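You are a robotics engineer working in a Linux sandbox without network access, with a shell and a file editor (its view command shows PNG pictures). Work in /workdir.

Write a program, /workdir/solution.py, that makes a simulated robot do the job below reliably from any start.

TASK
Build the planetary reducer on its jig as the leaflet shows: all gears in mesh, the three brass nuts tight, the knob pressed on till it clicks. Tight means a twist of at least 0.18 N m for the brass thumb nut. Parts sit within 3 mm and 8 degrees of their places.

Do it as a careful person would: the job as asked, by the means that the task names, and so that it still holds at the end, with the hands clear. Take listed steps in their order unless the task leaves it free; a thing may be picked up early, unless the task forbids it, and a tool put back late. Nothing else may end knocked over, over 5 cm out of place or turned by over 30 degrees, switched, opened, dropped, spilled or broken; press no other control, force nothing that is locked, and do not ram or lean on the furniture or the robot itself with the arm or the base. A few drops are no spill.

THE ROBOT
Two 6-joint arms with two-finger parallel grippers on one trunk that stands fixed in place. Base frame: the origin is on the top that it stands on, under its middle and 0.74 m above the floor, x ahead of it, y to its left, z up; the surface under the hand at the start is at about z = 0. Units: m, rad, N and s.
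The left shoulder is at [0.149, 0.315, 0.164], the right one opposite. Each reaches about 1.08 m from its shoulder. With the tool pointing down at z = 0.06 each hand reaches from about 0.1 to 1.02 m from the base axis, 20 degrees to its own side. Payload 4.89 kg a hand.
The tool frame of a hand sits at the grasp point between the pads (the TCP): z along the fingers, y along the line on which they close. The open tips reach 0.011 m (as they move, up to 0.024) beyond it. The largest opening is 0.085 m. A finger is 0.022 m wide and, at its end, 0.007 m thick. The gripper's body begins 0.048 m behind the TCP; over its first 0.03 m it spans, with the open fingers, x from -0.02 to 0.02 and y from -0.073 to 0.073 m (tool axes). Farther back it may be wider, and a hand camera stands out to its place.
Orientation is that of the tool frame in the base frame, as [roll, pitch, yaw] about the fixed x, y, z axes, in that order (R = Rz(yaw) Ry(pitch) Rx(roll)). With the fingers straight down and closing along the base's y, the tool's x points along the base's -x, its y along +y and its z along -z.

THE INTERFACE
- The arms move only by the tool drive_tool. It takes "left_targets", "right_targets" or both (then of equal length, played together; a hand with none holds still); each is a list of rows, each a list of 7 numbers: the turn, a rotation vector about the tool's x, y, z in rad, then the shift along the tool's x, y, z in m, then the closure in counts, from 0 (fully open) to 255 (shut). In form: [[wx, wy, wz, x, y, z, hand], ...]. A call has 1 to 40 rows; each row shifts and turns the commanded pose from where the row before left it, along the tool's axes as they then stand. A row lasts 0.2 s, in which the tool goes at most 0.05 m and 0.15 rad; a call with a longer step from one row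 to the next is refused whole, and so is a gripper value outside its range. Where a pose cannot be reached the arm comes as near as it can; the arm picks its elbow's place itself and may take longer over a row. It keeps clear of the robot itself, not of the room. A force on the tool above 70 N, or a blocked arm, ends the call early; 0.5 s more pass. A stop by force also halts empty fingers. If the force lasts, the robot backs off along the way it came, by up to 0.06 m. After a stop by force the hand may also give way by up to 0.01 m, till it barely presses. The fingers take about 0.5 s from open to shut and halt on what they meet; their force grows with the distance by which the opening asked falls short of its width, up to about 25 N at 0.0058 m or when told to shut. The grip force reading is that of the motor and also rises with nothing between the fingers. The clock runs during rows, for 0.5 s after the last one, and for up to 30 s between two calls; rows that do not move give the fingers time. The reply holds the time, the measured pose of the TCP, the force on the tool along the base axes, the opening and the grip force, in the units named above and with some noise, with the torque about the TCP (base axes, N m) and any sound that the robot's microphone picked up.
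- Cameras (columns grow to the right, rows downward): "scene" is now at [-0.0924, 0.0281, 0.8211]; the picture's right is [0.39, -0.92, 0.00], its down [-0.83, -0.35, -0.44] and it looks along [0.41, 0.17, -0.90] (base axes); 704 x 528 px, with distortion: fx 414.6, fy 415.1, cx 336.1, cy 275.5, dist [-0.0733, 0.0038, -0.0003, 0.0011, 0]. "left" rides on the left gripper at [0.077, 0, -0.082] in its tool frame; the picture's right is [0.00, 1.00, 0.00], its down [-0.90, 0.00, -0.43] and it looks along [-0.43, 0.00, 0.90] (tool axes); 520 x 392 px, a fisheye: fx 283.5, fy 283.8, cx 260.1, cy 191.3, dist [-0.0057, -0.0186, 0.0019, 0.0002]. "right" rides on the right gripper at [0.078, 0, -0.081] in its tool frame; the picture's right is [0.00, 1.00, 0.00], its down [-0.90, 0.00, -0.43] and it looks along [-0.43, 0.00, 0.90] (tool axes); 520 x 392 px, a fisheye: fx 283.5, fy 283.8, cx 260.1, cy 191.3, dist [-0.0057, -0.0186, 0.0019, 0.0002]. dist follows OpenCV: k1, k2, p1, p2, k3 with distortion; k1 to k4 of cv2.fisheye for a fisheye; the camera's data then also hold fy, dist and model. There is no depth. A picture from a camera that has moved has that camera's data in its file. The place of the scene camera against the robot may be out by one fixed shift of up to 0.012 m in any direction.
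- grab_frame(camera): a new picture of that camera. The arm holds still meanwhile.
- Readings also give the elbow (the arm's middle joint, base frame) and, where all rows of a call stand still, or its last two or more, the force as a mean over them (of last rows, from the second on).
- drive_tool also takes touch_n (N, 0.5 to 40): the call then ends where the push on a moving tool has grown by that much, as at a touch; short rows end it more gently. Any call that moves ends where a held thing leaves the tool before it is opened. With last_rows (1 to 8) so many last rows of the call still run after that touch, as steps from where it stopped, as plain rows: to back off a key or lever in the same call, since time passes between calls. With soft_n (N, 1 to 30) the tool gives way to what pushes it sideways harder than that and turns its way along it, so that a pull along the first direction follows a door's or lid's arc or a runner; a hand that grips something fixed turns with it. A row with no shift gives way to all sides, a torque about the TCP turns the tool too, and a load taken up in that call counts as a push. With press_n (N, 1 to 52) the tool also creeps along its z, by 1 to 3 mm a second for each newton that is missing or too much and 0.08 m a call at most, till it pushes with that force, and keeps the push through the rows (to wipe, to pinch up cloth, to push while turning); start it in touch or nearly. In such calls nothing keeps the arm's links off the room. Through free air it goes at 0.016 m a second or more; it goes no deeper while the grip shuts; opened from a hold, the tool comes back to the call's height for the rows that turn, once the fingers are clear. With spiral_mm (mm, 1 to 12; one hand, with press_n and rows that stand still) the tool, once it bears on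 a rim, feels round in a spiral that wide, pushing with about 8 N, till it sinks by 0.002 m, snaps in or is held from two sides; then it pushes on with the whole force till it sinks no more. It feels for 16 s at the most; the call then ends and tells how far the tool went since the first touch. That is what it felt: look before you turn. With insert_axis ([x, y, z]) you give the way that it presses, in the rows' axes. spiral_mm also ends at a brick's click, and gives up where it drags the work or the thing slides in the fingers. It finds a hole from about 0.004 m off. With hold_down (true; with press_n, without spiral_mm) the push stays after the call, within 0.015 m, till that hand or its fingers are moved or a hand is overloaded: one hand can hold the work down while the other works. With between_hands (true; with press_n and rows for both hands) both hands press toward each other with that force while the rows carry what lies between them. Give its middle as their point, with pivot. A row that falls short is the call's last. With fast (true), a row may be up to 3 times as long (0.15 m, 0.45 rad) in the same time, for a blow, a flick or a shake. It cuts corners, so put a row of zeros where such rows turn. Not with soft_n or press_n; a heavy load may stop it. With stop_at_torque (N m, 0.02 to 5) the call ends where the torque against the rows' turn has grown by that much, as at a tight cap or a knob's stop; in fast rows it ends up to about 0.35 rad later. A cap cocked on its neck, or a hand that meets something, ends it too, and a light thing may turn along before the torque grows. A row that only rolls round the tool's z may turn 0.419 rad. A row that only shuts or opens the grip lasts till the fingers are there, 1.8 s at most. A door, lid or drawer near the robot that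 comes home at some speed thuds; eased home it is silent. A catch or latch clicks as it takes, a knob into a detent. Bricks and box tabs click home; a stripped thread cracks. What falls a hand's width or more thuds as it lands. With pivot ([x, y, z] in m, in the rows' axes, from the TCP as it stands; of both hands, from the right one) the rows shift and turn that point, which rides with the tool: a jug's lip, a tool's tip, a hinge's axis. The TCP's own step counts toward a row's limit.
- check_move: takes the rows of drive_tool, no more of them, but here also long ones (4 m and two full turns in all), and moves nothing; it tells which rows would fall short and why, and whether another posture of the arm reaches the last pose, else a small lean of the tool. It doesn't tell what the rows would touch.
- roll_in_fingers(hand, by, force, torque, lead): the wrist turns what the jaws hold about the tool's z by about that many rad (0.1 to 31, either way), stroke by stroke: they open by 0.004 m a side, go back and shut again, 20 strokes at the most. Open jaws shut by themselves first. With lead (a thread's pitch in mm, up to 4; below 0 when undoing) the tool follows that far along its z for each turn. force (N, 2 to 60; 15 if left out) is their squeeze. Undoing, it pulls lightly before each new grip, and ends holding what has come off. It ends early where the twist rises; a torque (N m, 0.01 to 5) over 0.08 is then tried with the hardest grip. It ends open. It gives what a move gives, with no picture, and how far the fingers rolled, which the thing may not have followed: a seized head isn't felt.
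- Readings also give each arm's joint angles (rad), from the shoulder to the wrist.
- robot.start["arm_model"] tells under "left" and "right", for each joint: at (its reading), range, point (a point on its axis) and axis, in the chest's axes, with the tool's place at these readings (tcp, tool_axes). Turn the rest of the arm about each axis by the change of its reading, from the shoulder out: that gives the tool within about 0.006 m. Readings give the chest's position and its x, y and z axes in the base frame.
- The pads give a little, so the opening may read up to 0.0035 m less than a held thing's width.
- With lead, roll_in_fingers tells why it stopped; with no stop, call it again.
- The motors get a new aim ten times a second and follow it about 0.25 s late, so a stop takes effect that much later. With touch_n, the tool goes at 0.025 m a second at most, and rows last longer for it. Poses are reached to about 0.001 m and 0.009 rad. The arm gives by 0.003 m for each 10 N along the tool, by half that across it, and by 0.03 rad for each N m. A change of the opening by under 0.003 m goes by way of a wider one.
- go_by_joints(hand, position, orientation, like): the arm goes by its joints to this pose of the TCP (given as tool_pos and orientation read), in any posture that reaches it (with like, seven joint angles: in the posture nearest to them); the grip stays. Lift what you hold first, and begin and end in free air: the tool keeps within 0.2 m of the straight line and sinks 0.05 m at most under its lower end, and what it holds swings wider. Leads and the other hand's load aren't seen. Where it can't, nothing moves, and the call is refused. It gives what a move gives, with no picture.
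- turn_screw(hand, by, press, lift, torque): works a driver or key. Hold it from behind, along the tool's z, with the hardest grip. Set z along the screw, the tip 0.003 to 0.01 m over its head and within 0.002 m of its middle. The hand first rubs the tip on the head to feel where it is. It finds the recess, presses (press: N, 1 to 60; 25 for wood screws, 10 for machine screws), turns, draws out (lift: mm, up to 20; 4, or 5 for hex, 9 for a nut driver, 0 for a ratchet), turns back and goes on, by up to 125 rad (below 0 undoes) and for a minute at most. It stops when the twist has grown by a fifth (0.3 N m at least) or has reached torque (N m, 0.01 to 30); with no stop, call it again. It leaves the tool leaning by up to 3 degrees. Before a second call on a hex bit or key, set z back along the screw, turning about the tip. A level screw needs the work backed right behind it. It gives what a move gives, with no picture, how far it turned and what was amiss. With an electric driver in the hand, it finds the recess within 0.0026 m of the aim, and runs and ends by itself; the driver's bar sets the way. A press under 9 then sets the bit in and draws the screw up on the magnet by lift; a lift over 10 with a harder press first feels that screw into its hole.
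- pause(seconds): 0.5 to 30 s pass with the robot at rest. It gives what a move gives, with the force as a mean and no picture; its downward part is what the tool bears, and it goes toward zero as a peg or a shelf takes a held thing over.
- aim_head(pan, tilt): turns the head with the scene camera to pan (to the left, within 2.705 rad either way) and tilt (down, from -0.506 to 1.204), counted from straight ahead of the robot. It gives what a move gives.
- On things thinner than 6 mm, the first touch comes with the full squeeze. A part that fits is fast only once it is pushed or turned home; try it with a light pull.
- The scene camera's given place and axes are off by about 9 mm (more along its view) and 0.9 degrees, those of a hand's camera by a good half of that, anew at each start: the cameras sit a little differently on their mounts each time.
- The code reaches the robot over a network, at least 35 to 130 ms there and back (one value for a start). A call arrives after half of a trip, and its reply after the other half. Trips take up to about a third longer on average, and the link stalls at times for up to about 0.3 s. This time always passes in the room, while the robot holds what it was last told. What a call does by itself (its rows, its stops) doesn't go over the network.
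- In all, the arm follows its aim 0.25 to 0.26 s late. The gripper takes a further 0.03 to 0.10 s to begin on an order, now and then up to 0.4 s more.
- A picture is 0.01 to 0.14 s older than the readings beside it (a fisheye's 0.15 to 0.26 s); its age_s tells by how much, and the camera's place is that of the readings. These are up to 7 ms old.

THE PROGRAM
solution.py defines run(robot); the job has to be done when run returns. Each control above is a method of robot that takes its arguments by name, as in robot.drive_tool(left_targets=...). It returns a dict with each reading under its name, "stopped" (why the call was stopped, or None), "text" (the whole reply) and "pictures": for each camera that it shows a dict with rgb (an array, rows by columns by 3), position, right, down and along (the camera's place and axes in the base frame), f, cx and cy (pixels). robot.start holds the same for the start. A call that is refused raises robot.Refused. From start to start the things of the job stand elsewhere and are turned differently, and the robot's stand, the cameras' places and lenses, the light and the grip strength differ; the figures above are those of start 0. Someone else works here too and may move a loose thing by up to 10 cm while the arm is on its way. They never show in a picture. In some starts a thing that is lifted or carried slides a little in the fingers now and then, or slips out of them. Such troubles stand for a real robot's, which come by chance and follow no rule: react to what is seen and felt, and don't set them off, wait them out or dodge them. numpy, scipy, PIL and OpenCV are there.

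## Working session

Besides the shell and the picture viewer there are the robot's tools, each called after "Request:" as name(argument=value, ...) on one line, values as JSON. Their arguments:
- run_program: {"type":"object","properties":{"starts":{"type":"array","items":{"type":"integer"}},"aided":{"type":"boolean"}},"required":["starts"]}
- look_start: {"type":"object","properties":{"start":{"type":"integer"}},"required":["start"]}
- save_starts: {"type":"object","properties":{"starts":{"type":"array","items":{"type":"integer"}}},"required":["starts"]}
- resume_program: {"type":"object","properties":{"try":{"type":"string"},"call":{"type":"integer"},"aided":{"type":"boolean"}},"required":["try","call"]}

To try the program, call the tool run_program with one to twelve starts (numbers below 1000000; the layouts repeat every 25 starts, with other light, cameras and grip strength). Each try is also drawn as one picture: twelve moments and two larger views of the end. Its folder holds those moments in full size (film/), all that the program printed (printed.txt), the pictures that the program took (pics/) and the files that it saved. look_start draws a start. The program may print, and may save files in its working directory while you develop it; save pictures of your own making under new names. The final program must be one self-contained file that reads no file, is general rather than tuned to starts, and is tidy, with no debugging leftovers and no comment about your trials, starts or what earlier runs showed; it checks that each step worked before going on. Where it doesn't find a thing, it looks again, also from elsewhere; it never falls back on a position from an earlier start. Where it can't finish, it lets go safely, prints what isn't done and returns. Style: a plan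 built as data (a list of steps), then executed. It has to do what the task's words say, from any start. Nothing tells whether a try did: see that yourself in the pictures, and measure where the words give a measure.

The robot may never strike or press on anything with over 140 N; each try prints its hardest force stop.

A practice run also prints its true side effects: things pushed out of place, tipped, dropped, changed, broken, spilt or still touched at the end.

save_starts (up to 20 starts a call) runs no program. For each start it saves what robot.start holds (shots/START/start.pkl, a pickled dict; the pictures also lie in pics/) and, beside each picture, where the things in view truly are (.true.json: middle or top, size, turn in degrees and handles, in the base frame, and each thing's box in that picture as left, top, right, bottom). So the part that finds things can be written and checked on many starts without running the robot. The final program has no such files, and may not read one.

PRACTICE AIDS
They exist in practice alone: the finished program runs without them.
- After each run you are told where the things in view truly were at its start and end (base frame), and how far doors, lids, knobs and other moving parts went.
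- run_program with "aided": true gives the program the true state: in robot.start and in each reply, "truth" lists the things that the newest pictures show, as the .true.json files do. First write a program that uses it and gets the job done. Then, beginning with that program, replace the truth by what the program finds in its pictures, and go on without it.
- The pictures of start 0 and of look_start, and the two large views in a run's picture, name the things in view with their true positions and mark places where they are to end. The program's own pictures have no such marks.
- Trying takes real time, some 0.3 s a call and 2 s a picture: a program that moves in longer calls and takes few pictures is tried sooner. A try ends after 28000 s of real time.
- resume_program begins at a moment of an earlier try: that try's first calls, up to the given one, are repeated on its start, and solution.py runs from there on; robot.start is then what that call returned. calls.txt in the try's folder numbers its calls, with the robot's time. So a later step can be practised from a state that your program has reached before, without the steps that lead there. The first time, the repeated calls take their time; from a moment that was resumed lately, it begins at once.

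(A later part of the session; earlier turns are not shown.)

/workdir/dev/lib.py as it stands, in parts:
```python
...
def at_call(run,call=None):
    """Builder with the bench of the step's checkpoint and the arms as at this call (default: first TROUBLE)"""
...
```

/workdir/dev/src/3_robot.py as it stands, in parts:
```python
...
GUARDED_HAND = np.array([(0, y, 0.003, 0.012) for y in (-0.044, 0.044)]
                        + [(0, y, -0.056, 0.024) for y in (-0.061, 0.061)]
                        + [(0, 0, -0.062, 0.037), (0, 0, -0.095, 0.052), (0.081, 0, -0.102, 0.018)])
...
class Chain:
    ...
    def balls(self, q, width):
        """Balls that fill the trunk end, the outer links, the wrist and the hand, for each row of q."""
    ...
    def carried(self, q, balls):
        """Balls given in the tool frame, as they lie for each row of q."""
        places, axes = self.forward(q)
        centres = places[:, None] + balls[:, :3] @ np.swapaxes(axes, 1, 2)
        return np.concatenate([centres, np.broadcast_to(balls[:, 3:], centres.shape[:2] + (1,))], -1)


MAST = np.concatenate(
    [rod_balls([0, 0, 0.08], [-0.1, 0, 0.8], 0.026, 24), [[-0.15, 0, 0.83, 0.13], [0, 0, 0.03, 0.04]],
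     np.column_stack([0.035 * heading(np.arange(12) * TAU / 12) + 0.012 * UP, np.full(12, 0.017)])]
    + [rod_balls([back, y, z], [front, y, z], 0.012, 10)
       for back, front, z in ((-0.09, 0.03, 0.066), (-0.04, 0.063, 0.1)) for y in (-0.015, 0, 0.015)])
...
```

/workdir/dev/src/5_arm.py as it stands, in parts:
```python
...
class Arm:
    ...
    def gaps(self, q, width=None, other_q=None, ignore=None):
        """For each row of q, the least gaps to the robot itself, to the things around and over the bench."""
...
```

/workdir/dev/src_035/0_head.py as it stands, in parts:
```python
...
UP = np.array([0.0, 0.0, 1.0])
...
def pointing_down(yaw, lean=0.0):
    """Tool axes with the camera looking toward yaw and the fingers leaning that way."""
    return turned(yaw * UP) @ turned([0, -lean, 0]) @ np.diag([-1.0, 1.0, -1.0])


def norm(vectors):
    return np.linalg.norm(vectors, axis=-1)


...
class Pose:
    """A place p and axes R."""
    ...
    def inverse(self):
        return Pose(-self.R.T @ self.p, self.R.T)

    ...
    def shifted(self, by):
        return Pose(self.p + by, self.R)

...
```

View /workdir/v/a.png

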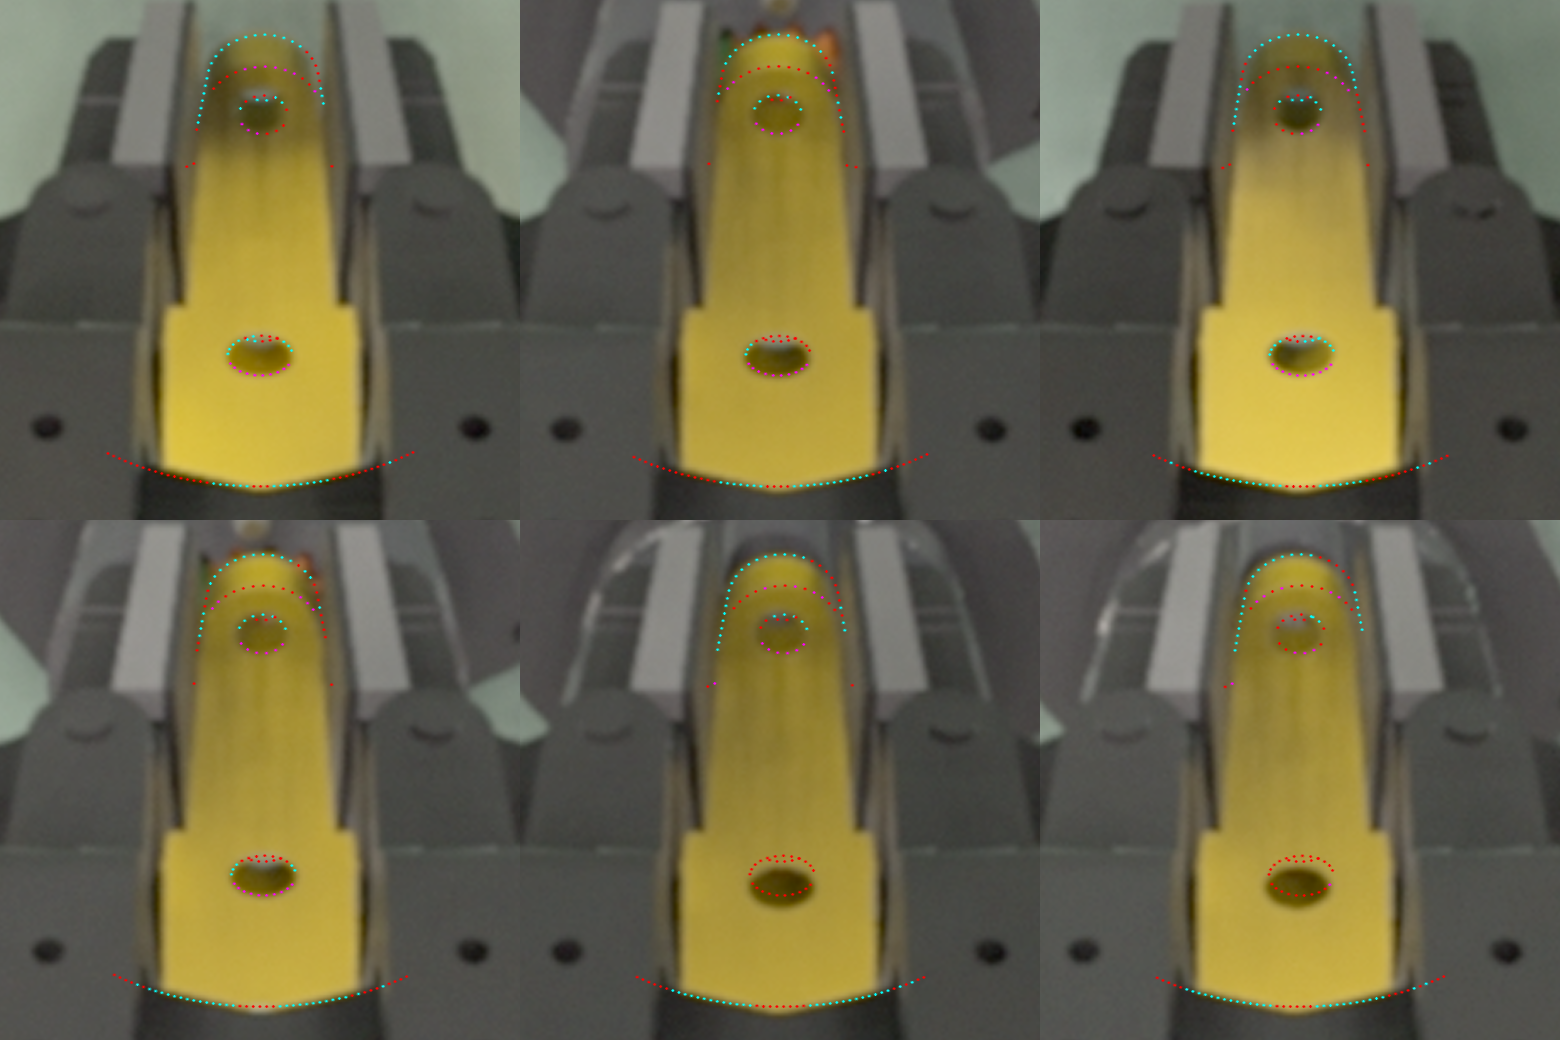

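```bash
cd /workdir; for d in runs/037_* runs/035_* runs/032_*; do echo "$d: $(awk '/STEP 13/{p=1} /STEP 14/{p=0} p' $d/log.txt | awk '/# grip cover/{s=$0; sub(/.*\] \[ */,"",s); split(s,a," "); printf " |%s", (a[1]+0<0?"far":"near")} /# in hand/{printf " %s", $4} /TROUBLE/{printf " T(%s %s %s)", $5,$6,$7}' | cut -c1-260)"; done
```

```text
runs/037_start25:  |far 0.87 0.86
runs/037_start26:  |far T(slipped out of) |far 0.76 0.8
runs/037_start28:  |near 0.93 0.91
runs/037_start29:  |far 0.84 0.86
runs/037_start32:  |far 0.88 0.61 0.74 0.74 0.72 0.65 0.42 T(has slid in) 0.45 |far 0.85 0.84
runs/037_start38:  |far 0.65 0.61 T(has slid in) 0.56 |far 0.66 T(slipped out of) |far 0.6 0.62 |far 0.63 0.68 0.64 0.6 0.71 T(does not go) 0.6 |far 0.71 0.69 0.67 0.65 0.66 T(does not go) 0.59 |far 0.7 0.66 0.66 0.64 0.67 T(does not go) 0.54 |far 0.64 0.66 0.61 0.61 0.69 T(doe
runs/037_start39: 
runs/037_start40:  |far 0.72 0.65 0.59 0.67 0.56 0.53 T(has slid in) 0.52 |far T(slipped out of) |far 0.67 0.7 0.63 0.61 0.65 T(does not go) 0.6 |far 0.75 0.61 0.65 T(is caught on)
runs/037_start41:  |far 0.79 0.76
runs/037_start46:  |near 0.95 0.93
runs/037_start60:  |far 0.71 0.62 0.63 0.58 T(has slid in) 0.52 |far 0.71 0.6 T(has slid in) 0.6 |far 0.68 0.61 0.6 0.66 T(is caught on)
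runs/037_start61:  |far 0.88 0.86
runs/035_start13:  |far 0.84 0.8
runs/035_start14:  |near 0.91 0.94
runs/035_start15: 
runs/035_start16: 
runs/035_start17:  |far 0.77 0.7
runs/035_start18:  |near 0.95 0.9
runs/035_start19:  |near 0.94 0.92
runs/035_start20:  |near 0.91 0.93
runs/035_start21: 
runs/035_start22:  |far 0.81 0.77
runs/035_start23:  |near 0.94 0.92
runs/035_start24:  |far 0.89 0.59 T(has slid in) 0.96 |far 0.82 T(slipped out of) |far 0.87 0.89
runs/032_start77:  |far 0.77 0.74
runs/032_start80: 
runs/032_start83:  |far 0.76 0.73 0.48 0.42
runs/032_start84:  |far 0.86 0.62 T(has slid in) 0.98 |far 0.89 0.89
```

```bash
cd /workdir; cat dev/src/3_robot.py; cat dev/e21.py; grep -n "no free spot" -B30 runs/037_start39/log.txt | head -70 | cut -c1-250
```

```text
# ---------------------------------------------------------------- the robot's body

OPEN = 0.0853
CAMERA_IN_TOOL = np.array([0.078, 0.0, -0.081])
CAMERA_PITCH = 0.443
SHOULDER_Z, UPPER_ARM, FOREARM = 0.164, 0.425, 0.392
SIDE_OFFSET, WRIST_LINK, HAND_LENGTH = 0.134, 0.1, 0.242


def tip_reach(width):
    """How far the fingertips stand beyond the TCP at this opening."""
    link = 0.05715
    return 0.0243 - link + np.sqrt(link ** 2 - (width / 2 - 0.0059) ** 2)


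def hand_balls(width):
    """Balls (x, y, z, radius; tool frame) that fill the fingers, gripper and camera."""
    pad, tip = width / 2, tip_reach(width)
    finger = [(x, pad + 0.0035, tip - 0.0035, 0.0035) for x in (-0.008, 0, 0.008)]
    finger += [(x, pad + 0.007, tip - back, 0.007)
               for x in (-0.0045, 0.0045) for back in (0.013, 0.024, 0.035)]
    finger += [(x, pad + 0.013, tip - 0.049, 0.012) for x in (-0.007, 0.007)]
    finger += [(0, pad + 0.025, tip - 0.060, 0.0135), (0, 0.045 + width / 6, -0.064, 0.0145)]
    finger += [(x, 0.021, -0.062, 0.014) for x in (-0.007, 0.007)]
    body = [(0, 0, -0.066, 0.018), (0, 0, -0.100, 0.04), (0, 0, -0.135, 0.04),
            (0.050, 0, -0.112, 0.018), (0.086, 0, -0.100, 0.023)]
    return np.array(finger + [(x, -y, z, r) for x, y, z, r in finger] + body)


# The hand as the robot's own guard takes it, whatever the opening.
GUARDED_HAND = np.array([(0, y, 0.003, 0.012) for y in (-0.044, 0.044)]
                        + [(0, y, -0.056, 0.024) for y in (-0.061, 0.061)]
                        + [(0, 0, -0.062, 0.037), (0, 0, -0.095, 0.052), (0.081, 0, -0.102, 0.018)])


def headroom(balls):
    """How high the lowest of the balls is over the bench; the large ones count as lower."""
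    return (balls[..., 2] - balls[..., 3] - 0.012 * (balls[..., 3] > 0.015)).min(-1)


def hand_at(tool, width):
    balls = hand_balls(width)
    return np.column_stack([tool.apply(balls[:, :3]), balls[:, 3]])


def rod_balls(start, end, radius, count):
    """A row of balls for each pair of end points."""
    shares = np.linspace(0, 1, count)[:, None]
    centres = np.asarray(start)[..., None, :] * (1 - shares) + np.asarray(end)[..., None, :] * shares
    return np.concatenate([centres, np.full(centres.shape[:-1] + (1,), radius)], -1)


def ball_gaps(some, others):
    """For each of some balls, its gap to the nearest of the others."""
    a, b = some[..., :3], others[..., :3]
    squares = ((a * a).sum(-1)[..., :, None] + (b * b).sum(-1)[..., None, :]
               - 2 * a @ np.swapaxes(b, -1, -2))
    return (np.sqrt(np.maximum(squares, 0)) - others[..., None, :, 3]).min(-1) - some[..., 3]


class Chain:
    """Kinematics of one arm, in the posture it starts in; the left mirrors the right."""

    def __init__(self, model):
        self.base = np.array([*model["point"][0][:2], 0.0])
        self.mirror = np.array([1.0, np.sign(model["axis"][0][2]), 1.0])
        self.low, self.high = np.delete(np.array(model["range"]), 2, axis=0).T

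    def _links(self, q):
        ahead, side = heading(q[:, 0]), heading(q[:, 0] + TAU / 4)

        def in_plane(angle):
            return ahead * np.sin(angle)[:, None] + UP * np.cos(angle)[:, None]

        pitch = q[:, 1] + q[:, 2] - q[:, 3]
        link = in_plane(pitch + TAU / 4)
        z = -in_plane(pitch) * np.sin(q[:, 4:5]) + side * np.cos(q[:, 4:5])
        x = -link * np.cos(q[:, 5:]) - np.cross(z, link) * np.sin(q[:, 5:])
        shoulder = np.zeros_like(ahead) + SHOULDER_Z * UP
        elbow = shoulder + UPPER_ARM * in_plane(q[:, 1])
        wrist = elbow + FOREARM * in_plane(q[:, 1] + q[:, 2])
        points = [self.base + v * self.mirror for v in (shoulder, elbow, wrist)]
        return points + [v * self.mirror for v in (side, link, x, z)]

    def forward(self, q):
        """TCP places and axes for rows of joint angles."""
        _, _, wrist, side, link, x, z = self._links(q)
        places = wrist + SIDE_OFFSET * side + WRIST_LINK * link + HAND_LENGTH * z
        return places, np.stack([x, np.cross(z, x), z], -1)

    def poses(self, q):
        return [Pose(p, R) for p, R in zip(*self.forward(q))]

    def inverse(self, poses, margin=0.05):
        """Rows of joint angles for the poses, or None if one is out of reach or within margin of a limit."""
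        x, z = (np.array([pose.R[:, i] for pose in poses]) * self.mirror for i in (0, 2))
        hand = (np.array([pose.p for pose in poses]) - self.base) * self.mirror - HAND_LENGTH * z
        radius = norm(hand[:, :2])
        if radius.min() < SIDE_OFFSET + 0.02:
            return None
        pan = wrap(np.arctan2(hand[:, 1], hand[:, 0]) - np.arcsin(SIDE_OFFSET / radius))
        ahead, side = heading(pan), heading(pan + TAU / 4)
        link = np.cross(z, side)
        link /= norm(link)[:, None]
        wrist = hand - WRIST_LINK * link
        out, rise = (wrist * ahead).sum(1), wrist[:, 2] - SHOULDER_Z
        bend = (out ** 2 + rise ** 2 - UPPER_ARM ** 2 - FOREARM ** 2) / (2 * UPPER_ARM * FOREARM)
        if bend.max() > np.cos(6 * margin):
            return None
        elbow = np.arccos(np.maximum(bend, -1))
        lift = np.arctan2(out, rise) - np.arctan2(FOREARM * np.sin(elbow), UPPER_ARM + FOREARM * bend)
        pitch = np.arctan2(-link[:, 2], (link * ahead).sum(1))
        roll = np.arctan2(-(x * np.cross(z, link)).sum(1), -(x * link).sum(1))
        q = np.stack([pan, lift, elbow, lift + elbow - pitch, np.arccos((z * side).sum(1)), roll], 1)
        within = (q > self.low + margin).all() and (q < self.high - margin).all()
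        return q if within and np.abs(np.diff(q, axis=0)).max(initial=0) < 1 else None

    def admits(self, q):
        """Which rows of q keep to the posture and its limits, with the fingers pointing downward."""
        places, axes = self.forward(q)
        ahead = ((places - HAND_LENGTH * axes[:, :, 2] - self.base) * self.mirror * heading(q[:, 0])).sum(1)
        within = ((q > self.low + 0.01) & (q < self.high - 0.01)).all(1)
        return within & (ahead > 0.06) & (q[:, 2] > 0.1) & (np.sin(q[:, 4]) > 0.3) & (axes[:, 2, 2] < -0.3)

    def swing(self, start, end):
        """Rows of joint angles from start to end, each one row of the tool's drive apart."""
        places, axes = self.forward(np.linspace(start, end, 20))
        turns = norm(Rotation.from_matrix(np.swapaxes(axes[:-1], 1, 2) @ axes[1:]).as_rotvec())
        rate = max(norm(np.diff(places, axis=0)).max() / 0.04, turns.max() / 0.135)
        return np.linspace(start, end, int(np.ceil(19 * rate)) + 2)

    def climb(self, q, height):
        """Rows from q straight up to a height, or drawing in toward the shoulder where the arm is stretched."""
        pose = self.poses(q[None])[0]
        if pose.p[2] > height - 0.005:
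            return q[None]
        for share in (0, 0.04, 0.08, 0.15):
            top = pose.at_height(height).shifted(share * (self.base - pose.p) * [1, 1, 0])
            path = self.inverse(line(pose, top), margin=0.02)
            if path is not None:
                return np.vstack([q, path])
        return None

    def plain_way(self, start, end, clear_rows):
        """The legs of the lowest clear way up, across and down again, or None.

        clear_rows tells how many rows a path gets along before it comes too near to something.
        """
        for height in (0.0, 0.09, 0.12, 0.15, 0.19, 0.25, 0.33):
            rise, fall = self.climb(start, height), self.climb(end, height)
            if rise is not None and fall is not None:
                legs = [leg for leg in (rise, self.swing(rise[-1], fall[-1]), fall[::-1]) if len(leg) > 1]
                if all(clear_rows(leg) == len(leg) - 1 for leg in legs):
                    return legs
        return None

    def winding_way(self, start, end, clear_rows):
        """The legs of a way found by growing a tree of clear swings from each end, or None."""
        def grow(tree, aim):
            corners = min(tree, key=lambda corners: norm((corners[-1] - aim) / spread))
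            path = self.swing(corners[-1], aim)
            count = clear_rows(path)
            if count:
                corners = corners + [path[count]]
                tree.append(corners)
            return corners, count == len(path) - 1

        chance, spread = np.random.default_rng(0), np.array([0.5, 0.4, 0.5, 0.6, 0.4, 0.8])
        trees = [[start]], [[end]]
        for attempt in range(300):
            order = 1 - 2 * (attempt % 2)
            near, far = trees[::order]
            out, _ = grow(near, near[chance.integers(len(near))][-1] + chance.normal(size=6) * spread * chance.random())
            back, met = grow(far, out[-1])
            if met:
                corners, legs = (out + back[-2::-1])[::order], []
                while len(corners) > 1:
                    for reach in range(len(corners) - 1, 0, -1):
                        leg = self.swing(corners[0], corners[reach])
                        if reach == 1 or clear_rows(leg) == len(leg) - 1:
                            break
                    corners, legs = corners[reach:], legs + [leg]
                return legs
        return None

    def balls(self, q, width):
        """Balls that fill the trunk end, the outer links, the wrist and the hand, for each row of q."""
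        shoulder, elbow, wrist, side, link, _, z = self._links(q)
        bend = wrist + SIDE_OFFSET * side
        inner = [rod_balls(shoulder - 0.16 * UP, shoulder - 0.15 * UP, 0.076, 1),
                 rod_balls(shoulder - 0.11 * UP, shoulder, 0.062, 4),
                 rod_balls(shoulder + 0.05 * side, shoulder + 0.15 * side, 0.062, 3),
                 rod_balls(shoulder + 0.138 * side, elbow + 0.138 * side, 0.052, 9)]
        outer = [rod_balls(elbow + 0.01 * side, elbow + 0.15 * side, 0.06, 4),
                 rod_balls(elbow + 0.007 * side, wrist + 0.007 * side, 0.042, 10),
                 rod_balls(wrist - 0.01 * side, bend, 0.043, 5)]
        head = [rod_balls(bend - 0.02 * link, bend + WRIST_LINK * link, 0.043, 4),
                rod_balls(bend + WRIST_LINK * link - 0.02 * z, bend + WRIST_LINK * link + 0.08 * z, 0.043, 4)]
        hand = self.carried(q, hand_balls(width))
        return np.concatenate(inner, 1), np.concatenate(outer, 1), np.concatenate(head, 1), hand

    def fence(self, q):
        """The balls round the foot, shoulder and upper arm that the robot's own guard lets nothing into."""
        shoulder, elbow, _, side = self._links(q)[:4]
        return np.concatenate([rod_balls(shoulder - 0.16 * UP, shoulder - 0.127 * UP, 0.1, 2),
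                               rod_balls(shoulder - 0.1 * UP, shoulder + 0.02 * UP, 0.079, 4),
                               rod_balls(shoulder + 0.133 * side, shoulder, 0.086, 1),
                               rod_balls(shoulder + 0.138 * side, elbow + 0.138 * side, 0.078, 12)], 1)

    def carried(self, q, balls):
        """Balls given in the tool frame, as they lie for each row of q."""
        places, axes = self.forward(q)
        centres = places[:, None] + balls[:, :3] @ np.swapaxes(axes, 1, 2)
        return np.concatenate([centres, np.broadcast_to(balls[:, 3:], centres.shape[:2] + (1,))], -1)


MAST = np.concatenate(
    [rod_balls([0, 0, 0.08], [-0.1, 0, 0.8], 0.026, 24), [[-0.15, 0, 0.83, 0.13], [0, 0, 0.03, 0.04]],
     np.column_stack([0.035 * heading(np.arange(12) * TAU / 12) + 0.012 * UP, np.full(12, 0.017)])]
    + [rod_balls([back, y, z], [front, y, z], 0.012, 10)
       for back, front, z in ((-0.09, 0.03, 0.066), (-0.04, 0.063, 0.1)) for y in (-0.015, 0, 0.015)])
MAST_FENCE = np.array([(0, 0, 0.026, 0.053), (0, 0, 0, 0.053)])
from lib import *
np.set_printoptions(precision=3,suppress=True,linewidth=200)
def parts(arm,q):
    inner, outer, wrist, hand = arm.chain.balls(q, arm.width)
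    guarded = arm.chain.carried(q, GUARDED_HAND)
    links = np.concatenate([inner[:, 8:], outer, wrist, guarded], 1)[0]
    f=np.vstack([arm.other.chain.fence(arm.other.q)[0], MAST_FENCE, arm.other.balls()[17:]+[0,0,0,GUARD]])
    g=norm(links[:,None,:3]-f[None,:,:3])-links[:,None,3]-f[None,:,3]
    idx=np.dstack(np.unravel_index(np.argsort(g.ravel())[:3],g.shape))[0]
    return [(int(i)-len(links),int(j),round(g[i,j]*1000)) for i,j in idx], links[idx[0,0]], f[idx[0,1]]
for run,calls in (('035_start13',(579,587,594,602,618,641)),('035_start14',(276,285,294)),('035_start19',(847,))):
  for call in calls:
    B,_=at_call(run,call); a=B.right; print(run,call,B.left.chain.base,B.left.q,a.at.p,np.degrees(a.at.yaw).round(),np.degrees(a.at.tilt).round())
    for dz in (0,0.015,0.03,0.045):
        q=a.chain.inverse([a.at.shifted(-dz*UP)],0); print('   ',dz,(a.gaps(q)[0,0]*1000).round(),*parts(a,q))
393-283 t710.5  {left: 19} p[247.7 247.6 673.9] o[-179.5 0.2 168.6] F[0.0 -1.3 -0.3] T[0.02 -0.04 0.01] w0.0215 
394-   # check 284 right 'every row is in reach'
395-285 t719.5  {right: 40} p[165.5 350.7 73.4] o[-179.8 14.1 -25.5] F[-0.7 0.9 -0.6] T[-0.01 0.0 0.03] w0.0361 
396-286 t720.6  {right: 2} p[165.5 350.7 73.3] o[-179.8 14.1 -25.6] F[0.08 -0.1 0.27] T[-0.01 0.02 -0.03] w0.0361 
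397-287 pic right
398-   # examine planet 1. [0.1512 0.3581 0.    ] {'planet': 0.81} [0.1513 0.358  0.    ] [-10.89   0.  ]
399-   # check 288 right 'right hand would fall short: row 2 (row 2: the arm would meet the other arm; short by 0.025 m and 0.0 rad; no clear posture reaches the last pose from here)'
400-   # TROUBLE the right arm would come too near to the robot 
401-289 t724.2  {right: 6} p[183.6 343.3 139.1] o[-180.0 16.8 -22.5] F[-0.04 -0.57 0.11] T[-0.01 -0.01 0.02] w0.0361 
402-290 pic right
403-   # examine planet 1. [0.1513 0.358  0.    ] {'planet': 0.94} [0.1515 0.3583 0.    ] [-10.76   0.  ]
404-   # hold merit 0.
405-   # relay right 0.01 28.65 0.03
406-291 t738.3  {right: 1} p[183.6 343.3 139.0] o[-180.0 16.8 -22.5] F[0.25 0.09 -0.19] T[0.02 -0.01 -0.01] w0.0361 
407-292 t740.2  {right: 6} p[180.0 344.5 66.8] o[179.9 28.5 -26.1] F[-0.22 -0.04 -0.16] T[0.04 0.0 -0.02] w0.0361 
408-293 pic right
409-   # examine planet 1. [0.1515 0.3583 0.    ] {'planet': 0.73} [0.1513 0.3581 0.    ] [-10.76   0.  ]
410-   # check 294 right 'every row is in reach'
411-295 t743.5  {right: 11 touch_n: 6 soft_n: 20} p[163.2 351.2 33.2] o[179.9 28.5 -26.1] F[-0.2 -0.3 0.1] T[0.01 0.01 -0.01] w0.0361 
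412-296 t744.8  {right: 3 touch_n: 4 soft_n: 20} p[160.5 353.6 28.4] o[179.9 28.5 -26.0] F[0.1 -0.5 0.7] T[0.01 0.01 0.01] w0.0361 
413-297 t745.8  {right: 1} p[160.6 353.6 28.5] o[179.9 28.5 -26.0] F[0.22 -0.29 -0.18] T[-0.02 0.02 -0.03] w0.0265 
414-   # grip planet 0.03 [ 4.6   0.4  29.94] [ 4.55 -0.   29.19]
415-298 t747.3  {right: 4 soft_n: 20} p[160.4 353.5 58.3] o[179.9 28.5 -26.0] F[-0.1 -0.1 0.4] T[-0.01 0.0 0.0] w0.0265 
416-299 t748.4  {right: 2} p[160.4 353.6 58.2] o[179.9 28.5 -26.0] F[-0.4 0.18 -0.2] T[0.01 0.02 -0.01] w0.0265 
417-300 pic right
418-   # in hand 0.61 0.61 True [-0.0247  0.3337  0.0538] [ 0.0875 -0.0787  0.1029]
419-   # check 301 right "right hand would fall short: row 1, 2 (row 1: the arm would meet the robot's body; short by 0.003 m and 0.0 rad; another posture of the arm reaches the last pose)"
420-   # check 302 right "right hand would fall short: row 1, 2 (row 1: the arm would meet the robot's body; short by 0.003 m and 0.0 rad; another posture of the arm reaches the last pose)"
421-   # check 303 right "right hand would fall short: row 1, 2 (row 1: the arm would meet the robot's body; short by 0.003 m and 0.0 rad; another posture of the arm reaches the last pose)"
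422-   # check 304 right "right hand would fall short: row 1, 2 (row 1: the arm would meet the robot's body; short by 0.003 m and 0.0 rad; another posture of the arm reaches the last pose)"
423:   # TROUBLE there is no free spot for the planet 
424-   # check 305 right "right hand would fall short: row 1, 2 (row 1: the arm would meet the robot's body; short by 0.003 m and 0.0 rad; another posture of the arm reaches the last pose)"
425-   # check 306 right "right hand would fall short: row 1, 2 (row 1: the arm would meet the robot's body; short by 0.003 m and 0.0 rad; another posture of the arm reaches the last pose)"
426-   # check 307 right "right hand would fall short: row 1, 2 (row 1: the arm would meet the robot's body; short by 0.003 m and 0.0 rad; another posture of the arm reaches the last pose)"
427-   # check 308 right "right hand would fall short: row 1, 2 (row 1: the arm would meet the robot's body; short by 0.003 m and 0.0 rad; another posture of the arm reaches the last pose)"
428:   # TROUBLE there is no free spot for the planet 
429-   # check 309 right "right hand would fall short: row 1, 2 (row 1: the arm would meet the robot's body; short by 0.003 m and 0.0 rad; another posture of the arm reaches the last pose)"
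430-   # check 310 right "right hand would fall short: row 1, 2 (row 1: the arm would meet the robot's body; short by 0.003 m and 0.0 rad; another posture of the arm reaches the last pose)"
431-   # check 311 right "right hand would fall short: row 1, 2 (row 1: the arm would meet the robot's body; short by 0.003 m and 0.0 rad; another posture of the arm reaches the last pose)"
432-   # check 312 right "right hand would fall short: row 1, 2 (row 1: the arm would meet the robot's body; short by 0.003 m and 0.0 rad; another posture of the arm reaches the last pose)"
433:   # TROUBLE there is no free spot for the planet 
434-   # check 313 right "right hand would fall short: row 1, 2 (row 1: the arm would meet the robot's body; short by 0.003 m and 0.0 rad; another posture of the arm reaches the last pose)"
435-   # check 314 right "right hand would fall short: row 1, 2 (row 1: the arm would meet the robot's body; short by 0.003 m and 0.0 rad; another posture of the arm reaches the last pose)"
436-   # check 315 right "right hand would fall short: row 1, 2 (row 1: the arm would meet the robot's body; short by 0.003 m and 0.0 rad; another posture of the arm reaches the last pose)"
437-   # check 316 right "right hand would fall short: row 1, 2 (row 1: the arm would meet the robot's body; short by 0.003 m and 0.0 rad; another posture of the arm reaches the last pose)"
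438:   # TROUBLE there is no free spot for the planet 
439-   # check 317 right "right hand would fall short: row 1, 2 (row 1: the arm would meet the robot's body; short by 0.003 m and 0.0 rad; another posture of the arm reaches the last pose)"
440-   # check 318 right "right hand would fall short: row 1, 2 (row 1: the arm would meet the robot's body; short by 0.003 m and 0.0 rad; another posture of the arm reaches the last pose)"
441-   # check 319 right "right hand would fall short: row 1, 2 (row 1: the arm would meet the robot's body; short by 0.003 m and 0.0 rad; another posture of the arm reaches the last pose)"
442-   # check 320 right "right hand would fall short: row 1, 2 (row 1: the arm would meet the robot's body; short by 0.003 m and 0.0 rad; another posture of the arm reaches the last pose)"
443:   # TROUBLE there is no free spot for the planet 
444-   # check 321 right "right hand would fall short: row 1, 2 (row 1: the arm would meet the robot's body; short by 0.003 m and 0.0 rad; another posture of the arm reaches the last pose)"
445-   # check 322 right "right hand would fall short: row 1, 2 (row 1: the arm would meet the robot's body; short by 0.003 m and 0.0 rad; another posture of the arm reaches the last pose)"
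446-   # check 323 right "right hand would fall short: row 1, 2 (row 1: the arm would meet the robot's body; short by 0.003 m and 0.0 rad; another posture of the arm reaches the last pose)"
447-   # check 324 right "right hand would fall short: row 1, 2 (row 1: the arm would meet the robot's body; short by 0.003 m and 0.0 rad; another posture of the arm reaches the last pose)"
448:   # TROUBLE there is no free spot for the planet 
449-   # check 325 right "right hand would fall short: row 1, 2 (row 1: the arm would meet the robot's body; short by 0.003 m and 0.0 rad; another posture of the arm reaches the last pose)"
450-   # check 326 right "right hand would fall short: row 1, 2 (row 1: the arm would meet the robot's body; short by 0.003 m and 0.0 rad; another posture of the arm reaches the last pose)"
451-   # check 327 right "right hand would fall short: row 1, 2 (row 1: the arm would meet the robot's body; short by 0.003 m and 0.0 rad; another posture of the arm reaches the last pose)"
452-   # check 328 right "right hand would fall short: row 1, 2 (row 1: the arm would meet the robot's body; short by 0.003 m and 0.0 rad; another posture of the arm reaches the last pose)"
453:   # TROUBLE there is no free spot for the planet 
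454-   # check 329 right "right hand would fall short: row 1, 2 (row 1: the arm would meet the robot's body; short by 0.003 m and 0.0 rad; another posture of the arm reaches the last pose)"
455-   # check 330 right "right hand would fall short: row 1, 2 (row 1: the arm would meet the robot's body; short by 0.003 m and 0.0 rad; another posture of the arm reaches the last pose)"
456-   # check 331 right "right hand would fall short: row 1, 2 (row 1: the arm would meet the robot's body; short by 0.003 m and 0.0 rad; another posture of the arm reaches the last pose)"
457-   # check 332 right "right hand would fall short: row 1, 2 (row 1: the arm would meet the robot's body; short by 0.003 m and 0.0 rad; another posture of the arm reaches the last pose)"
458:   # TROUBLE there is no free spot for the planet 
459-   # check 333 right "right hand would fall short: row 1, 2 (row 1: the arm would meet the robot's body; short by 0.003 m and 0.0 rad; another posture of the arm reaches the last pose)"
460-   # check 334 right "right hand would fall short: row 1, 2 (row 1: the arm would meet the robot's body; short by 0.003 m and 0.0 rad; another posture of the arm reaches the last pose)"
461-   # check 335 right "right hand would fall short: row 1, 2 (row 1: the arm would meet the robot's body; short by 0.003 m and 0.0 rad; another posture of the arm reaches the last pose)"
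462-   # check 336 right "right hand would fall short: row 1, 2 (row 1: the arm would meet the robot's body; short by 0.003 m and 0.0 rad; another posture of the arm reaches the last pose)"
```

```bash
cd /workdir; cat dev/src/0_head.py | sed -n 1,140p; cat > dev/e31.py <<'E'
from lib import *
np.set_printoptions(precision=3,suppress=True,linewidth=200)
for y in (0,np.pi): print(y,Pose(np.array([0.056,0,0.025]),pointing_down(y,0)).inverse().p)
B,_=at_call('037_start39',300); a=B.right
print(B.left.chain.base,a.chain.base,B.left.q,a.q,a.at.p)
def parts(arm,q):
    inner, outer, wrist, hand = arm.chain.balls(q, arm.width)
    guarded = arm.chain.carried(q, GUARDED_HAND)
    links = np.concatenate([inner[:, 8:], outer, wrist, guarded], 1)[0]
    f=MAST
    g=norm(links[:,None,:3]-f[None,:,:3])-links[:,None,3]-f[None,:,3]
    idx=np.dstack(np.unravel_index(np.argsort(g.ravel())[:3],g.shape))[0]
    return [(int(i)-len(links),int(j),round(g[i,j]*1000)) for i,j in idx], links[idx[0,0]], f[idx[0,1]]
for dz in (-0.03,0,0.015,0.03,0.045,0.06,0.09,0.12):
    q=a.chain.inverse([a.at.shifted(dz*UP)],0); print('   ',dz,(a.gaps(q)[0]*1000).round(),*parts(a,q))
E
dev/py e31.py; grep -h "would meet" runs/0*/log.txt | sed 's/.*right "//; s/.*right .//' | cut -c1-150 | sed 's/short by.*//' | sort | uniq -c | sort -rn | head -20
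```

```text
"""Builds the planetary reducer on its jig, in the leaflet's order.

The hand cameras survey the bench and are calibrated on the jig.  Every part is
located by fitting its outline to a close picture, measured again in the fingers
and put in under force guard.  Its height and a last picture show whether it sits.
Units are m, rad and N; places are in the base frame unless a name says otherwise.
"""
from collections import namedtuple
from dataclasses import dataclass
from itertools import islice

import cv2
import numpy as np
from scipy.optimize import least_squares
from scipy.spatial.transform import Rotation

TAU = 2 * np.pi
UP = np.array([0.0, 0.0, 1.0])


class Trouble(Exception):
    """Something did not go as planned; the step may be tried again."""


class Blocked(Trouble):
    """A move has no clear way, or was stopped on it."""


class Missing(Trouble):
    """A thing was not found, wherever the cameras looked."""


class Stuck(Trouble):
    """The part in the fingers does not come free."""


class Slipped(Trouble):
    """The part is no longer in the fingers."""


class Trapped(Trouble):
    """A gear lies in a ring where the fingers cannot get at it."""


MISHAPS = (Trouble, ValueError, cv2.error)  # a picture that cannot be worked out is a trouble like any other


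# ---------------------------------------------------------------- geometry

def wrap(angle, period=TAU):
    return (angle + period / 2) % period - period / 2


def heading(angle):
    """Level unit vector, or vectors, at this angle from the base's x."""
    angle = np.asarray(angle, float)
    return np.stack([np.cos(angle), np.sin(angle), np.zeros_like(angle)], -1)


def turned(vector):
    return Rotation.from_rotvec(vector).as_matrix()


def tipped(tilt, toward):
    """Upright axes, tilted toward a heading."""
    return turned(tilt * heading(toward + TAU / 4))


def pointing_down(yaw, lean=0.0):
    """Tool axes with the camera looking toward yaw and the fingers leaning that way."""
    return turned(yaw * UP) @ turned([0, -lean, 0]) @ np.diag([-1.0, 1.0, -1.0])


def norm(vectors):
    return np.linalg.norm(vectors, axis=-1)


@dataclass
class Pose:
    """A place p and axes R."""
    p: np.ndarray
    R: np.ndarray

    @staticmethod
    def level(x, y, z, yaw=0.0):
        return Pose(np.array([x, y, z], float), turned(yaw * UP))

    @property
    def yaw(self):
        return np.arctan2(self.R[1, 0], self.R[0, 0])

    @property
    def tilt(self):
        return np.arccos(np.clip(self.R[2, 2], -1, 1))

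    def __matmul__(self, other):
        return Pose(self.p + self.R @ other.p, self.R @ other.R)

    def inverse(self):
        return Pose(-self.R.T @ self.p, self.R.T)

    def apply(self, points):
        return np.asarray(points) @ self.R.T + self.p

    def shifted(self, by):
        return Pose(self.p + by, self.R)

    def at_height(self, z):
        return self.shifted((z - self.p[2]) * UP)

    def spun(self, angle, about=None):
        """Turned about the upright line through a point, or through its own place."""
        about = self.p if about is None else about
        spin = turned(angle * UP)
        return Pose(about + spin @ (self.p - about), spin @ self.R)


def line(start, end, step=0.03, turn=0.13):
    """Evenly spaced poses on the straight way to end, without start."""
    spin = Rotation.from_matrix(start.R.T @ end.R).as_rotvec()
    count = int(np.ceil(max(norm(end.p - start.p) / step, norm(spin) / turn, 1e-9)))
    return [Pose(start.p + (end.p - start.p) * s, start.R @ turned(spin * s))
            for s in np.arange(1, count + 1) / count]


0 [0.056 0.    0.025]
3.141592653589793 [-0.056  0.     0.025]
[0.06 0.42 0.  ] [ 0.06 -0.42  0.  ] [[ 0.18  -0.209  0.751  0.545  1.562 -0.019]] [[ 1.116  0.782  1.307  2.087  1.073 -1.573]] [0.161 0.354 0.058]
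    -0.03 [10. -1.  3.] [(-31, 11, 50), (-31, 12, 50), (-31, 10, 57)] [ 0.062 -0.075  0.454  0.06 ] [-0.048  0.     0.424  0.026]
    0 [11. 15. 33.] [(-31, 12, 52), (-31, 11, 55), (-31, 13, 57)] [ 0.057 -0.085  0.465  0.06 ] [-0.052  0.     0.456  0.026]
    0.015 [14. 21. 48.] [(-31, 12, 54), (-31, 13, 58), (-31, 11, 58)] [ 0.054 -0.09   0.471  0.06 ] [-0.052  0.     0.456  0.026]
    0.03 [15. 21. 63.] [(-31, 12, 56), (-31, 13, 58), (-31, 11, 61)] [ 0.052 -0.094  0.476  0.06 ] [-0.052  0.     0.456  0.026]
    0.045 [12. 32. 78.] [(-31, 12, 58), (-31, 13, 59), (-31, 11, 64)] [ 0.05  -0.099  0.48   0.06 ] [-0.052  0.     0.456  0.026]
    0.06 [12. 43. 93.] [(-31, 12, 61), (-31, 13, 61), (-31, 11, 67)] [ 0.048 -0.103  0.484  0.06 ] [-0.052  0.     0.456  0.026]
    0.09 [ 11.  62. 100.] [(-31, 13, 64), (-31, 12, 65), (-31, 14, 69)] [ 0.044 -0.111  0.492  0.06 ] [-0.057  0.     0.487  0.026]
    0.12 [ 10.  62. 100.] [(-31, 13, 67), (-31, 12, 70), (-31, 14, 71)] [ 0.041 -0.118  0.498  0.06 ] [-0.057  0.     0.487  0.026]
    130 and out of reach approached as far as the arm can: row 3 (row 3: the arm would meet the other arm; 
     85 and out of reach approached as far as the arm can: row 1 (row 1: the arm would meet the other arm; 
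     40 and would fall short: row 1, 2 (row 1: the arm would meet the robot's body; 
     20 and out of reach approached as far as the arm can: row 37 (row 37: the arm would meet the other arm; 
     19 and out of reach approached as far as the arm can: row 7 (row 7: the arm would meet the other arm; 
     10 and out of reach approached as far as the arm can: row 4 (row 4: the arm would meet the other arm; 
      8 and would fall short: row 2 (row 2: the arm would meet the other arm; 
      5 and out of reach approached as far as the arm can: row 38 (row 38: the arm would meet the other arm; 
      4 and would fall short: row 2 (row 2: the arm would meet the robot's body; 
      4 and out of reach approached as far as the arm can: row 6 (row 6: the arm would meet the other arm; 
      3 and out of reach approached as far as the arm can: row 5 (row 5: the arm would meet the other arm; 
      3 and out of reach approached as far as the arm can: row 30 (row 30: the arm would meet the other arm; 
      3 and out of reach approached as far as the arm can: row 3 (row 3: the arm would meet the robots body; 
      2 and would fall short: row 1 (row 1: the arm would meet the other arm; 
      2 and out of reach approached as far as the arm can: row 9 (row 9: the arm would meet the other arm; 
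      2 and out of reach approached as far as the arm can: row 32 (row 32: the arm would meet the other arm; 
      2 and out of reach approached as far as the arm can: row 25 (row 25: the arm would meet the other arm; 
      2 and out of reach approached as far as the arm can: row 10 (row 10: the arm would meet the robots body; 
      2 and out of reach approached as far as the arm can: row 10 (row 10: the arm would meet the other arm; 
      1 and would fall short: row 1, 2 (row 1: the arm would meet the other arm; 
```

```bash
cd /workdir; echo ---61; grep -n "has been moved" -B7 -A1 runs/037_start61/log.txt | sed 's/  */ /g' | cut -c1-170 | head -50; echo ---41; grep -n "not screw down" -B42 -A12 runs/037_start41/log.txt | sed 's/  */ /g' | cut -c1-210
```

```text
---61
151- # examine ring 1. [0.1369 0.5597 0. ] {'ring': 0.73} [0.1324 0.5626 0. ] [13.19 0. ]
152- # hold merit 0.
153- # relay left 0.01 14.32 0.02
154-109 t271.7 {left: 1} p[136.9 597.1 141.9] o[-179.9 16.9 90.2] F[0.02 0.26 -0.19] T[-0.02 0.01 0.0] w0.0304 
155-110 t275.4 {left: 15} p[202.2 580.6 80.0] o[-180.0 14.1 13.1] F[0.1 0.03 -0.41] T[0.0 0.04 0.01] w0.0304 
156-111 pic left
157- # examine ring 1. [0.1324 0.5626 0. ] {'ring': 0.53}
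158: # TROUBLE the ring has been moved 
159-112 t280.8 {left: 14} p[517.2 582.0 90.3] o[-179.8 -0.1 0.0] F[0.75 0.02 -0.13] T[-0.02 0.01 0.01] w0.0304 
--
446- # examine ring 1. [0.136 0.5616 0. ] {'ring': 0.67} [0.1325 0.5626 0. ] [13.11 0. ]
447- # hold merit 0.
448- # relay left 0.01 14.32 0.02
449-310 t679.3 {left: 1} p[168.3 574.0 144.8] o[179.9 17.0 22.4] F[-0.06 -0.03 0.14] T[0.01 0.01 0.02] w0.03 
450-311 t681.2 {left: 6} p[202.3 579.8 80.8] o[-179.6 14.2 13.1] F[0.36 0.1 -0.22] T[0.0 0.02 0.02] w0.03 
451-312 pic left
452- # examine ring 1. [0.1325 0.5626 0. ] {'ring': 0.52}
453: # TROUBLE the ring has been moved 
454-313 t686.7 {left: 18} p[377.9 419.8 301.1] o[-179.7 0.4 -90.0] F[0.01 -0.41 -0.01] T[-0.01 0.03 0.03] w0.03 
--
473- # examine ring 0.99 [0.1368 0.5578 0. ] {'ring': 0.64} [0.1324 0.5625 0. ] [13.2 0. ]
474- # hold merit 0.
475- # relay left 0.01 14.32 0.02
476-332 t726.0 {left: 1} p[171.4 572.5 145.3] o[-179.5 16.9 22.6] F[0.04 -0.38 -0.16] T[-0.02 -0.02 0.0] w0.03 
477-333 t727.9 {left: 6} p[203.3 579.9 81.1] o[-179.8 14.0 13.3] F[0.2 -0.05 -0.34] T[-0.01 0.03 0.01] w0.03 
478-334 pic left
479- # examine ring 1. [0.1324 0.5625 0. ] {'ring': 0.49}
480: # TROUBLE the ring has been moved 
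481-335 t733.5 {left: 18} p[379.7 417.0 302.0] o[179.9 0.2 -89.9] F[-0.09 -0.26 0.16] T[0.01 -0.02 0.02] w0.03 
---41
786- # rolled 104.6
787-529 t1538.4 {right: 4 soft_n: 20} p[267.0 225.7 130.3] o[-179.6 0.1 90.7] F[0.3 1.1 0.2] T[0.07 -0.01 0.01] w0.0388 
788-530 t1539.4 {right: 1} p[267.0 225.8 130.3] o[-179.3 0.6 90.7] F[-0.32 0.07 0.2] T[0.0 -0.02 0.02] w0.0003 
789-531 t1540.4 {right: 2 touch_n: 6 soft_n: 20} p[266.9 224.9 127.2] o[-179.3 0.6 90.7] F[-0.1 0.0 0.8] T[-0.01 -0.03 -0.01] w0.0003 
790-532 t1543.3 {right: 12 press_n: 3} p[266.9 224.9 115.8] o[-179.3 0.5 90.7] F[0.05 -0.03 0.89] T[-0.02 0.0 0.02] w0.0003 
791-533 t1544.5 {right: 3 press_n: 3} p[266.9 224.9 115.8] o[-179.3 0.5 90.7] F[-0.24 -0.49 3.61] T[0.05 0.02 0.01] w0.0003 
792- # top -0.49 [ 0. -0.5 3. ]
793-534 t1545.2 {right: 1 soft_n: 20} p[266.8 224.8 117.9] o[-179.3 0.6 90.7] F[0.2 -0.3 0.0] T[-0.02 0.0 0.02] w0.0003 
794-535 t1546.2 {right: 1} p[266.8 224.8 117.8] o[-179.3 0.6 90.7] F[-0.08 0.08 0.34] T[-0.02 0.02 0.0] w0.036 
795-536 t1547.5 {right: 4 touch_n: 6 soft_n: 20} p[266.8 224.8 107.9] o[-179.3 0.6 90.7] F[-0.3 0.4 0.1] T[0.01 0.0 0.0] w0.036 
796-537 t1607.8 roll_in_fingers {hand: right by: 31.0 lead: 1.0 torque: 0.27} p[267.0 224.9 106.9] o[-179.7 -0.4 150.2] F[0.14 0.16 0.07] T[-0.02 -0.02 0.01] w0.0399 fingers rolled: 11.537 / strokes: 6
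797- # rolled 106.9
798-538 t1675.7 roll_in_fingers {hand: right by: 31.0 lead: 1.0 torque: 0.27} p[267.3 225.1 104.6] o[-179.2 0.1 91.5] F[0.08 0.16 -0.06] T[0.0 0.01 0.01] w0.0381 fingers rolled: 16.755 / strokes: 6
799- # rolled 104.6
800-539 t1677.1 {right: 4 soft_n: 20} p[267.2 224.9 130.5] o[-179.2 0.1 91.5] F[0.3 -0.4 -0.8] T[-0.02 -0.01 0.0] w0.0381 
801-540 t1678.0 {right: 1} p[267.2 224.9 130.5] o[-179.2 0.1 91.5] F[-0.13 -0.36 0.03] T[0.01 0.01 0.01] w0.0 
802-541 t1679.0 {right: 2 touch_n: 6 soft_n: 20} p[267.4 225.2 127.4] o[-179.2 0.1 91.5] F[-0.1 0.4 -0.4] T[0.0 -0.04 0.0] w0.0 
803-542 t1682.0 {right: 12 press_n: 3} p[267.4 224.9 115.7] o[-179.2 0.1 91.5] F[-0.03 -0.14 0.88] T[-0.01 -0.02 0.0] w0.0 
804-543 t1683.1 {right: 3 press_n: 3} p[267.5 224.9 115.7] o[-179.2 0.1 91.5] F[-0.31 -0.86 2.64] T[0.0 -0.01 -0.01] w0.0 
805- # top -0.59 [-0.7 -0.3 2.1]
806-544 t1683.9 {right: 1 soft_n: 20} p[267.4 224.6 116.8] o[-179.2 0.1 91.5] F[0.7 0.7 0.3] T[0.01 0.0 0.03] w0.0 
807-545 t1685.3 {right: 1} p[267.5 224.7 117.5] o[-179.2 0.1 91.5] F[-0.04 -0.28 0.09] T[-0.01 0.0 -0.04] w0.0358 
808-546 t1686.6 {right: 4 touch_n: 6 soft_n: 20} p[267.8 224.9 107.3] o[-179.2 0.1 91.5] F[0.0 -1.0 -0.4] T[-0.01 -0.01 0.06] w0.0358 
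809-547 t1750.8 roll_in_fingers {hand: right by: 31.0 lead: 1.0 torque: 0.27} p[266.8 225.3 106.5] o[179.6 0.5 -30.9] F[-0.21 -0.01 0.13] T[-0.01 0.01 -0.01] w0.0383 fingers rolled: 9.477 / strokes: 7
810- # rolled 106.5
811-548 t1824.4 roll_in_fingers {hand: right by: 31.0 lead: 1.0 torque: 0.27} p[267.6 224.8 104.2] o[179.6 0.7 -28.7] F[0.2 0.16 0.1] T[-0.02 0.01 -0.04] w0.039 fingers rolled: 12.549 / strokes: 9
812- # rolled 104.2
813-549 t1825.8 {right: 4 soft_n: 20} p[267.4 224.8 130.6] o[179.7 0.7 -28.7] F[0.2 0.0 0.2] T[0.01 0.0 0.0] w0.039 
814-550 t1826.9 {right: 1} p[267.4 224.8 130.5] o[179.7 0.7 -28.7] F[-0.09 -0.1 0.12] T[0.02 0.01 0.01] w0.0 
815-551 t1828.0 {right: 2 touch_n: 6 soft_n: 20} p[267.4 224.8 127.4] o[179.7 0.7 -28.7] F[-0.4 -0.1 0.6] T[-0.03 0.02 -0.01] w0.0 
816-552 t1831.0 {right: 12 press_n: 3} p[266.9 225.0 115.9] o[179.7 0.7 -28.7] F[0.01 -0.18 1.16] T[-0.08 -0.04 0.01] w0.0 
817-553 t1832.2 {right: 3 press_n: 3} p[267.0 225.0 115.9] o[179.7 0.7 -28.7] F[-0.21 -0.82 3.06] T[-0.02 0.02 -0.02] w0.0 
818- # top -0.39 [-0.3 -1.5 2.9]
819-554 t1832.9 {right: 1 soft_n: 20} p[266.7 224.9 116.7] o[179.7 0.7 -28.7] F[0.7 -0.4 -0.3] T[-0.03 0.03 0.01] w0.0 
820-555 t1833.9 {right: 1} p[266.7 224.8 116.9] o[179.6 0.7 -28.7] F[-0.06 0.07 -0.21] T[-0.02 0.01 0.0] w0.0361 
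821-556 t1835.3 {right: 4 touch_n: 6 soft_n: 20} p[268.0 225.3 108.3] o[179.6 0.7 -28.7] F[0.2 0.4 0.5] T[0.0 -0.01 0.0] w0.0361 
822-557 t1836.2 {right: 2 touch_n: 6 soft_n: 20} p[267.0 225.7 107.4] o[179.6 0.7 -28.7] F[0.0 -0.4 0.0] T[0.0 0.0 0.03] w0.0361 
823-558 t1837.2 {right: 2 touch_n: 6 soft_n: 20} p[266.8 224.7 107.3] o[179.6 0.7 -28.7] F[-0.1 -0.1 0.3] T[0.0 0.0 0.02] w0.0361 
824-559 t1915.2 roll_in_fingers {hand: right by: 31.0 lead: 1.0 torque: 0.27} p[267.1 225.0 106.1] o[179.4 0.7 -31.6] F[0.02 -0.06 0.06] T[0.0 0.02 -0.01] w0.0389 fingers rolled: 10.524 / strokes: 10
825- # rolled 106.1
826-560 t1974.8 roll_in_fingers {hand: right by: 31.0 lead: 1.0 torque: 0.27} p[267.7 225.0 104.3] o[-179.9 1.1 21.5] F[-0.16 0.05 -0.06] T[0.01 0.01 -0.02] w0.0384 fingers rolled: 9.25 / strokes: 8 / stopped: 
827- # rolled 104.3
828: # TROUBLE the nut does not screw down tight 
829-561 t1976.6 {right: 6} p[245.9 216.1 165.8] o[180.0 0.0 22.5] F[-0.09 -0.11 0.44] T[-0.03 0.01 -0.01] w0.0384 
830-562 pic right
831- # fallen in [0.93 0.87 0.51 0.41]
832-563 t1977.9 {right: 1} p[245.9 216.1 165.7] o[180.0 0.0 22.5] F[0.06 -0.21 -0.19] T[-0.05 -0.01 0.01] w0.0003 
833-564 t1983.1 {right: 23} p[268.1 225.5 134.6] o[180.0 -0.1 -120.1] F[-0.1 -0.17 0.06] T[0.0 0.0 0.03] w0.0003 
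834-565 t1984.9 {right: 6 touch_n: 6 soft_n: 20} p[266.6 225.1 118.2] o[180.0 -0.1 -120.1] F[0.5 -0.5 -0.2] T[-0.02 0.0 -0.04] w0.0003 
835-566 t1986.2 {right: 4 press_n: 3} p[266.6 224.5 115.6] o[180.0 -0.1 -120.1] F[-0.27 -0.65 1.87] T[-0.02 -0.02 -0.02] w0.0003 
836-567 t1987.4 {right: 3 press_n: 3} p[266.6 224.5 115.6] o[180.0 -0.1 -120.1] F[-0.58 -0.86 3.3] T[-0.01 -0.03 0.01] w0.0003 
837- # top -0.69 [-1.4 -0.3 4. ]
838-568 t1988.2 {right: 1 soft_n: 20} p[266.6 224.3 116.7] o[180.0 -0.1 -120.1] F[0.3 -0.2 -0.2] T[0.0 -0.01 -0.01] w0.0003 
839-569 t1989.5 {right: 4 touch_n: 6 soft_n: 20} p[267.6 225.4 127.3] o[180.0 -0.1 -120.1] F[0.4 0.6 0.8] T[-0.02 -0.04 0.0] w0.0003 
840-570 t1992.5 {right: 12 press_n: 3} p[267.7 225.4 115.8] o[180.0 -0.1 -120.1] F[-0.16 -0.36 0.97] T[-0.02 -0.01 -0.02] w0.0003 
```

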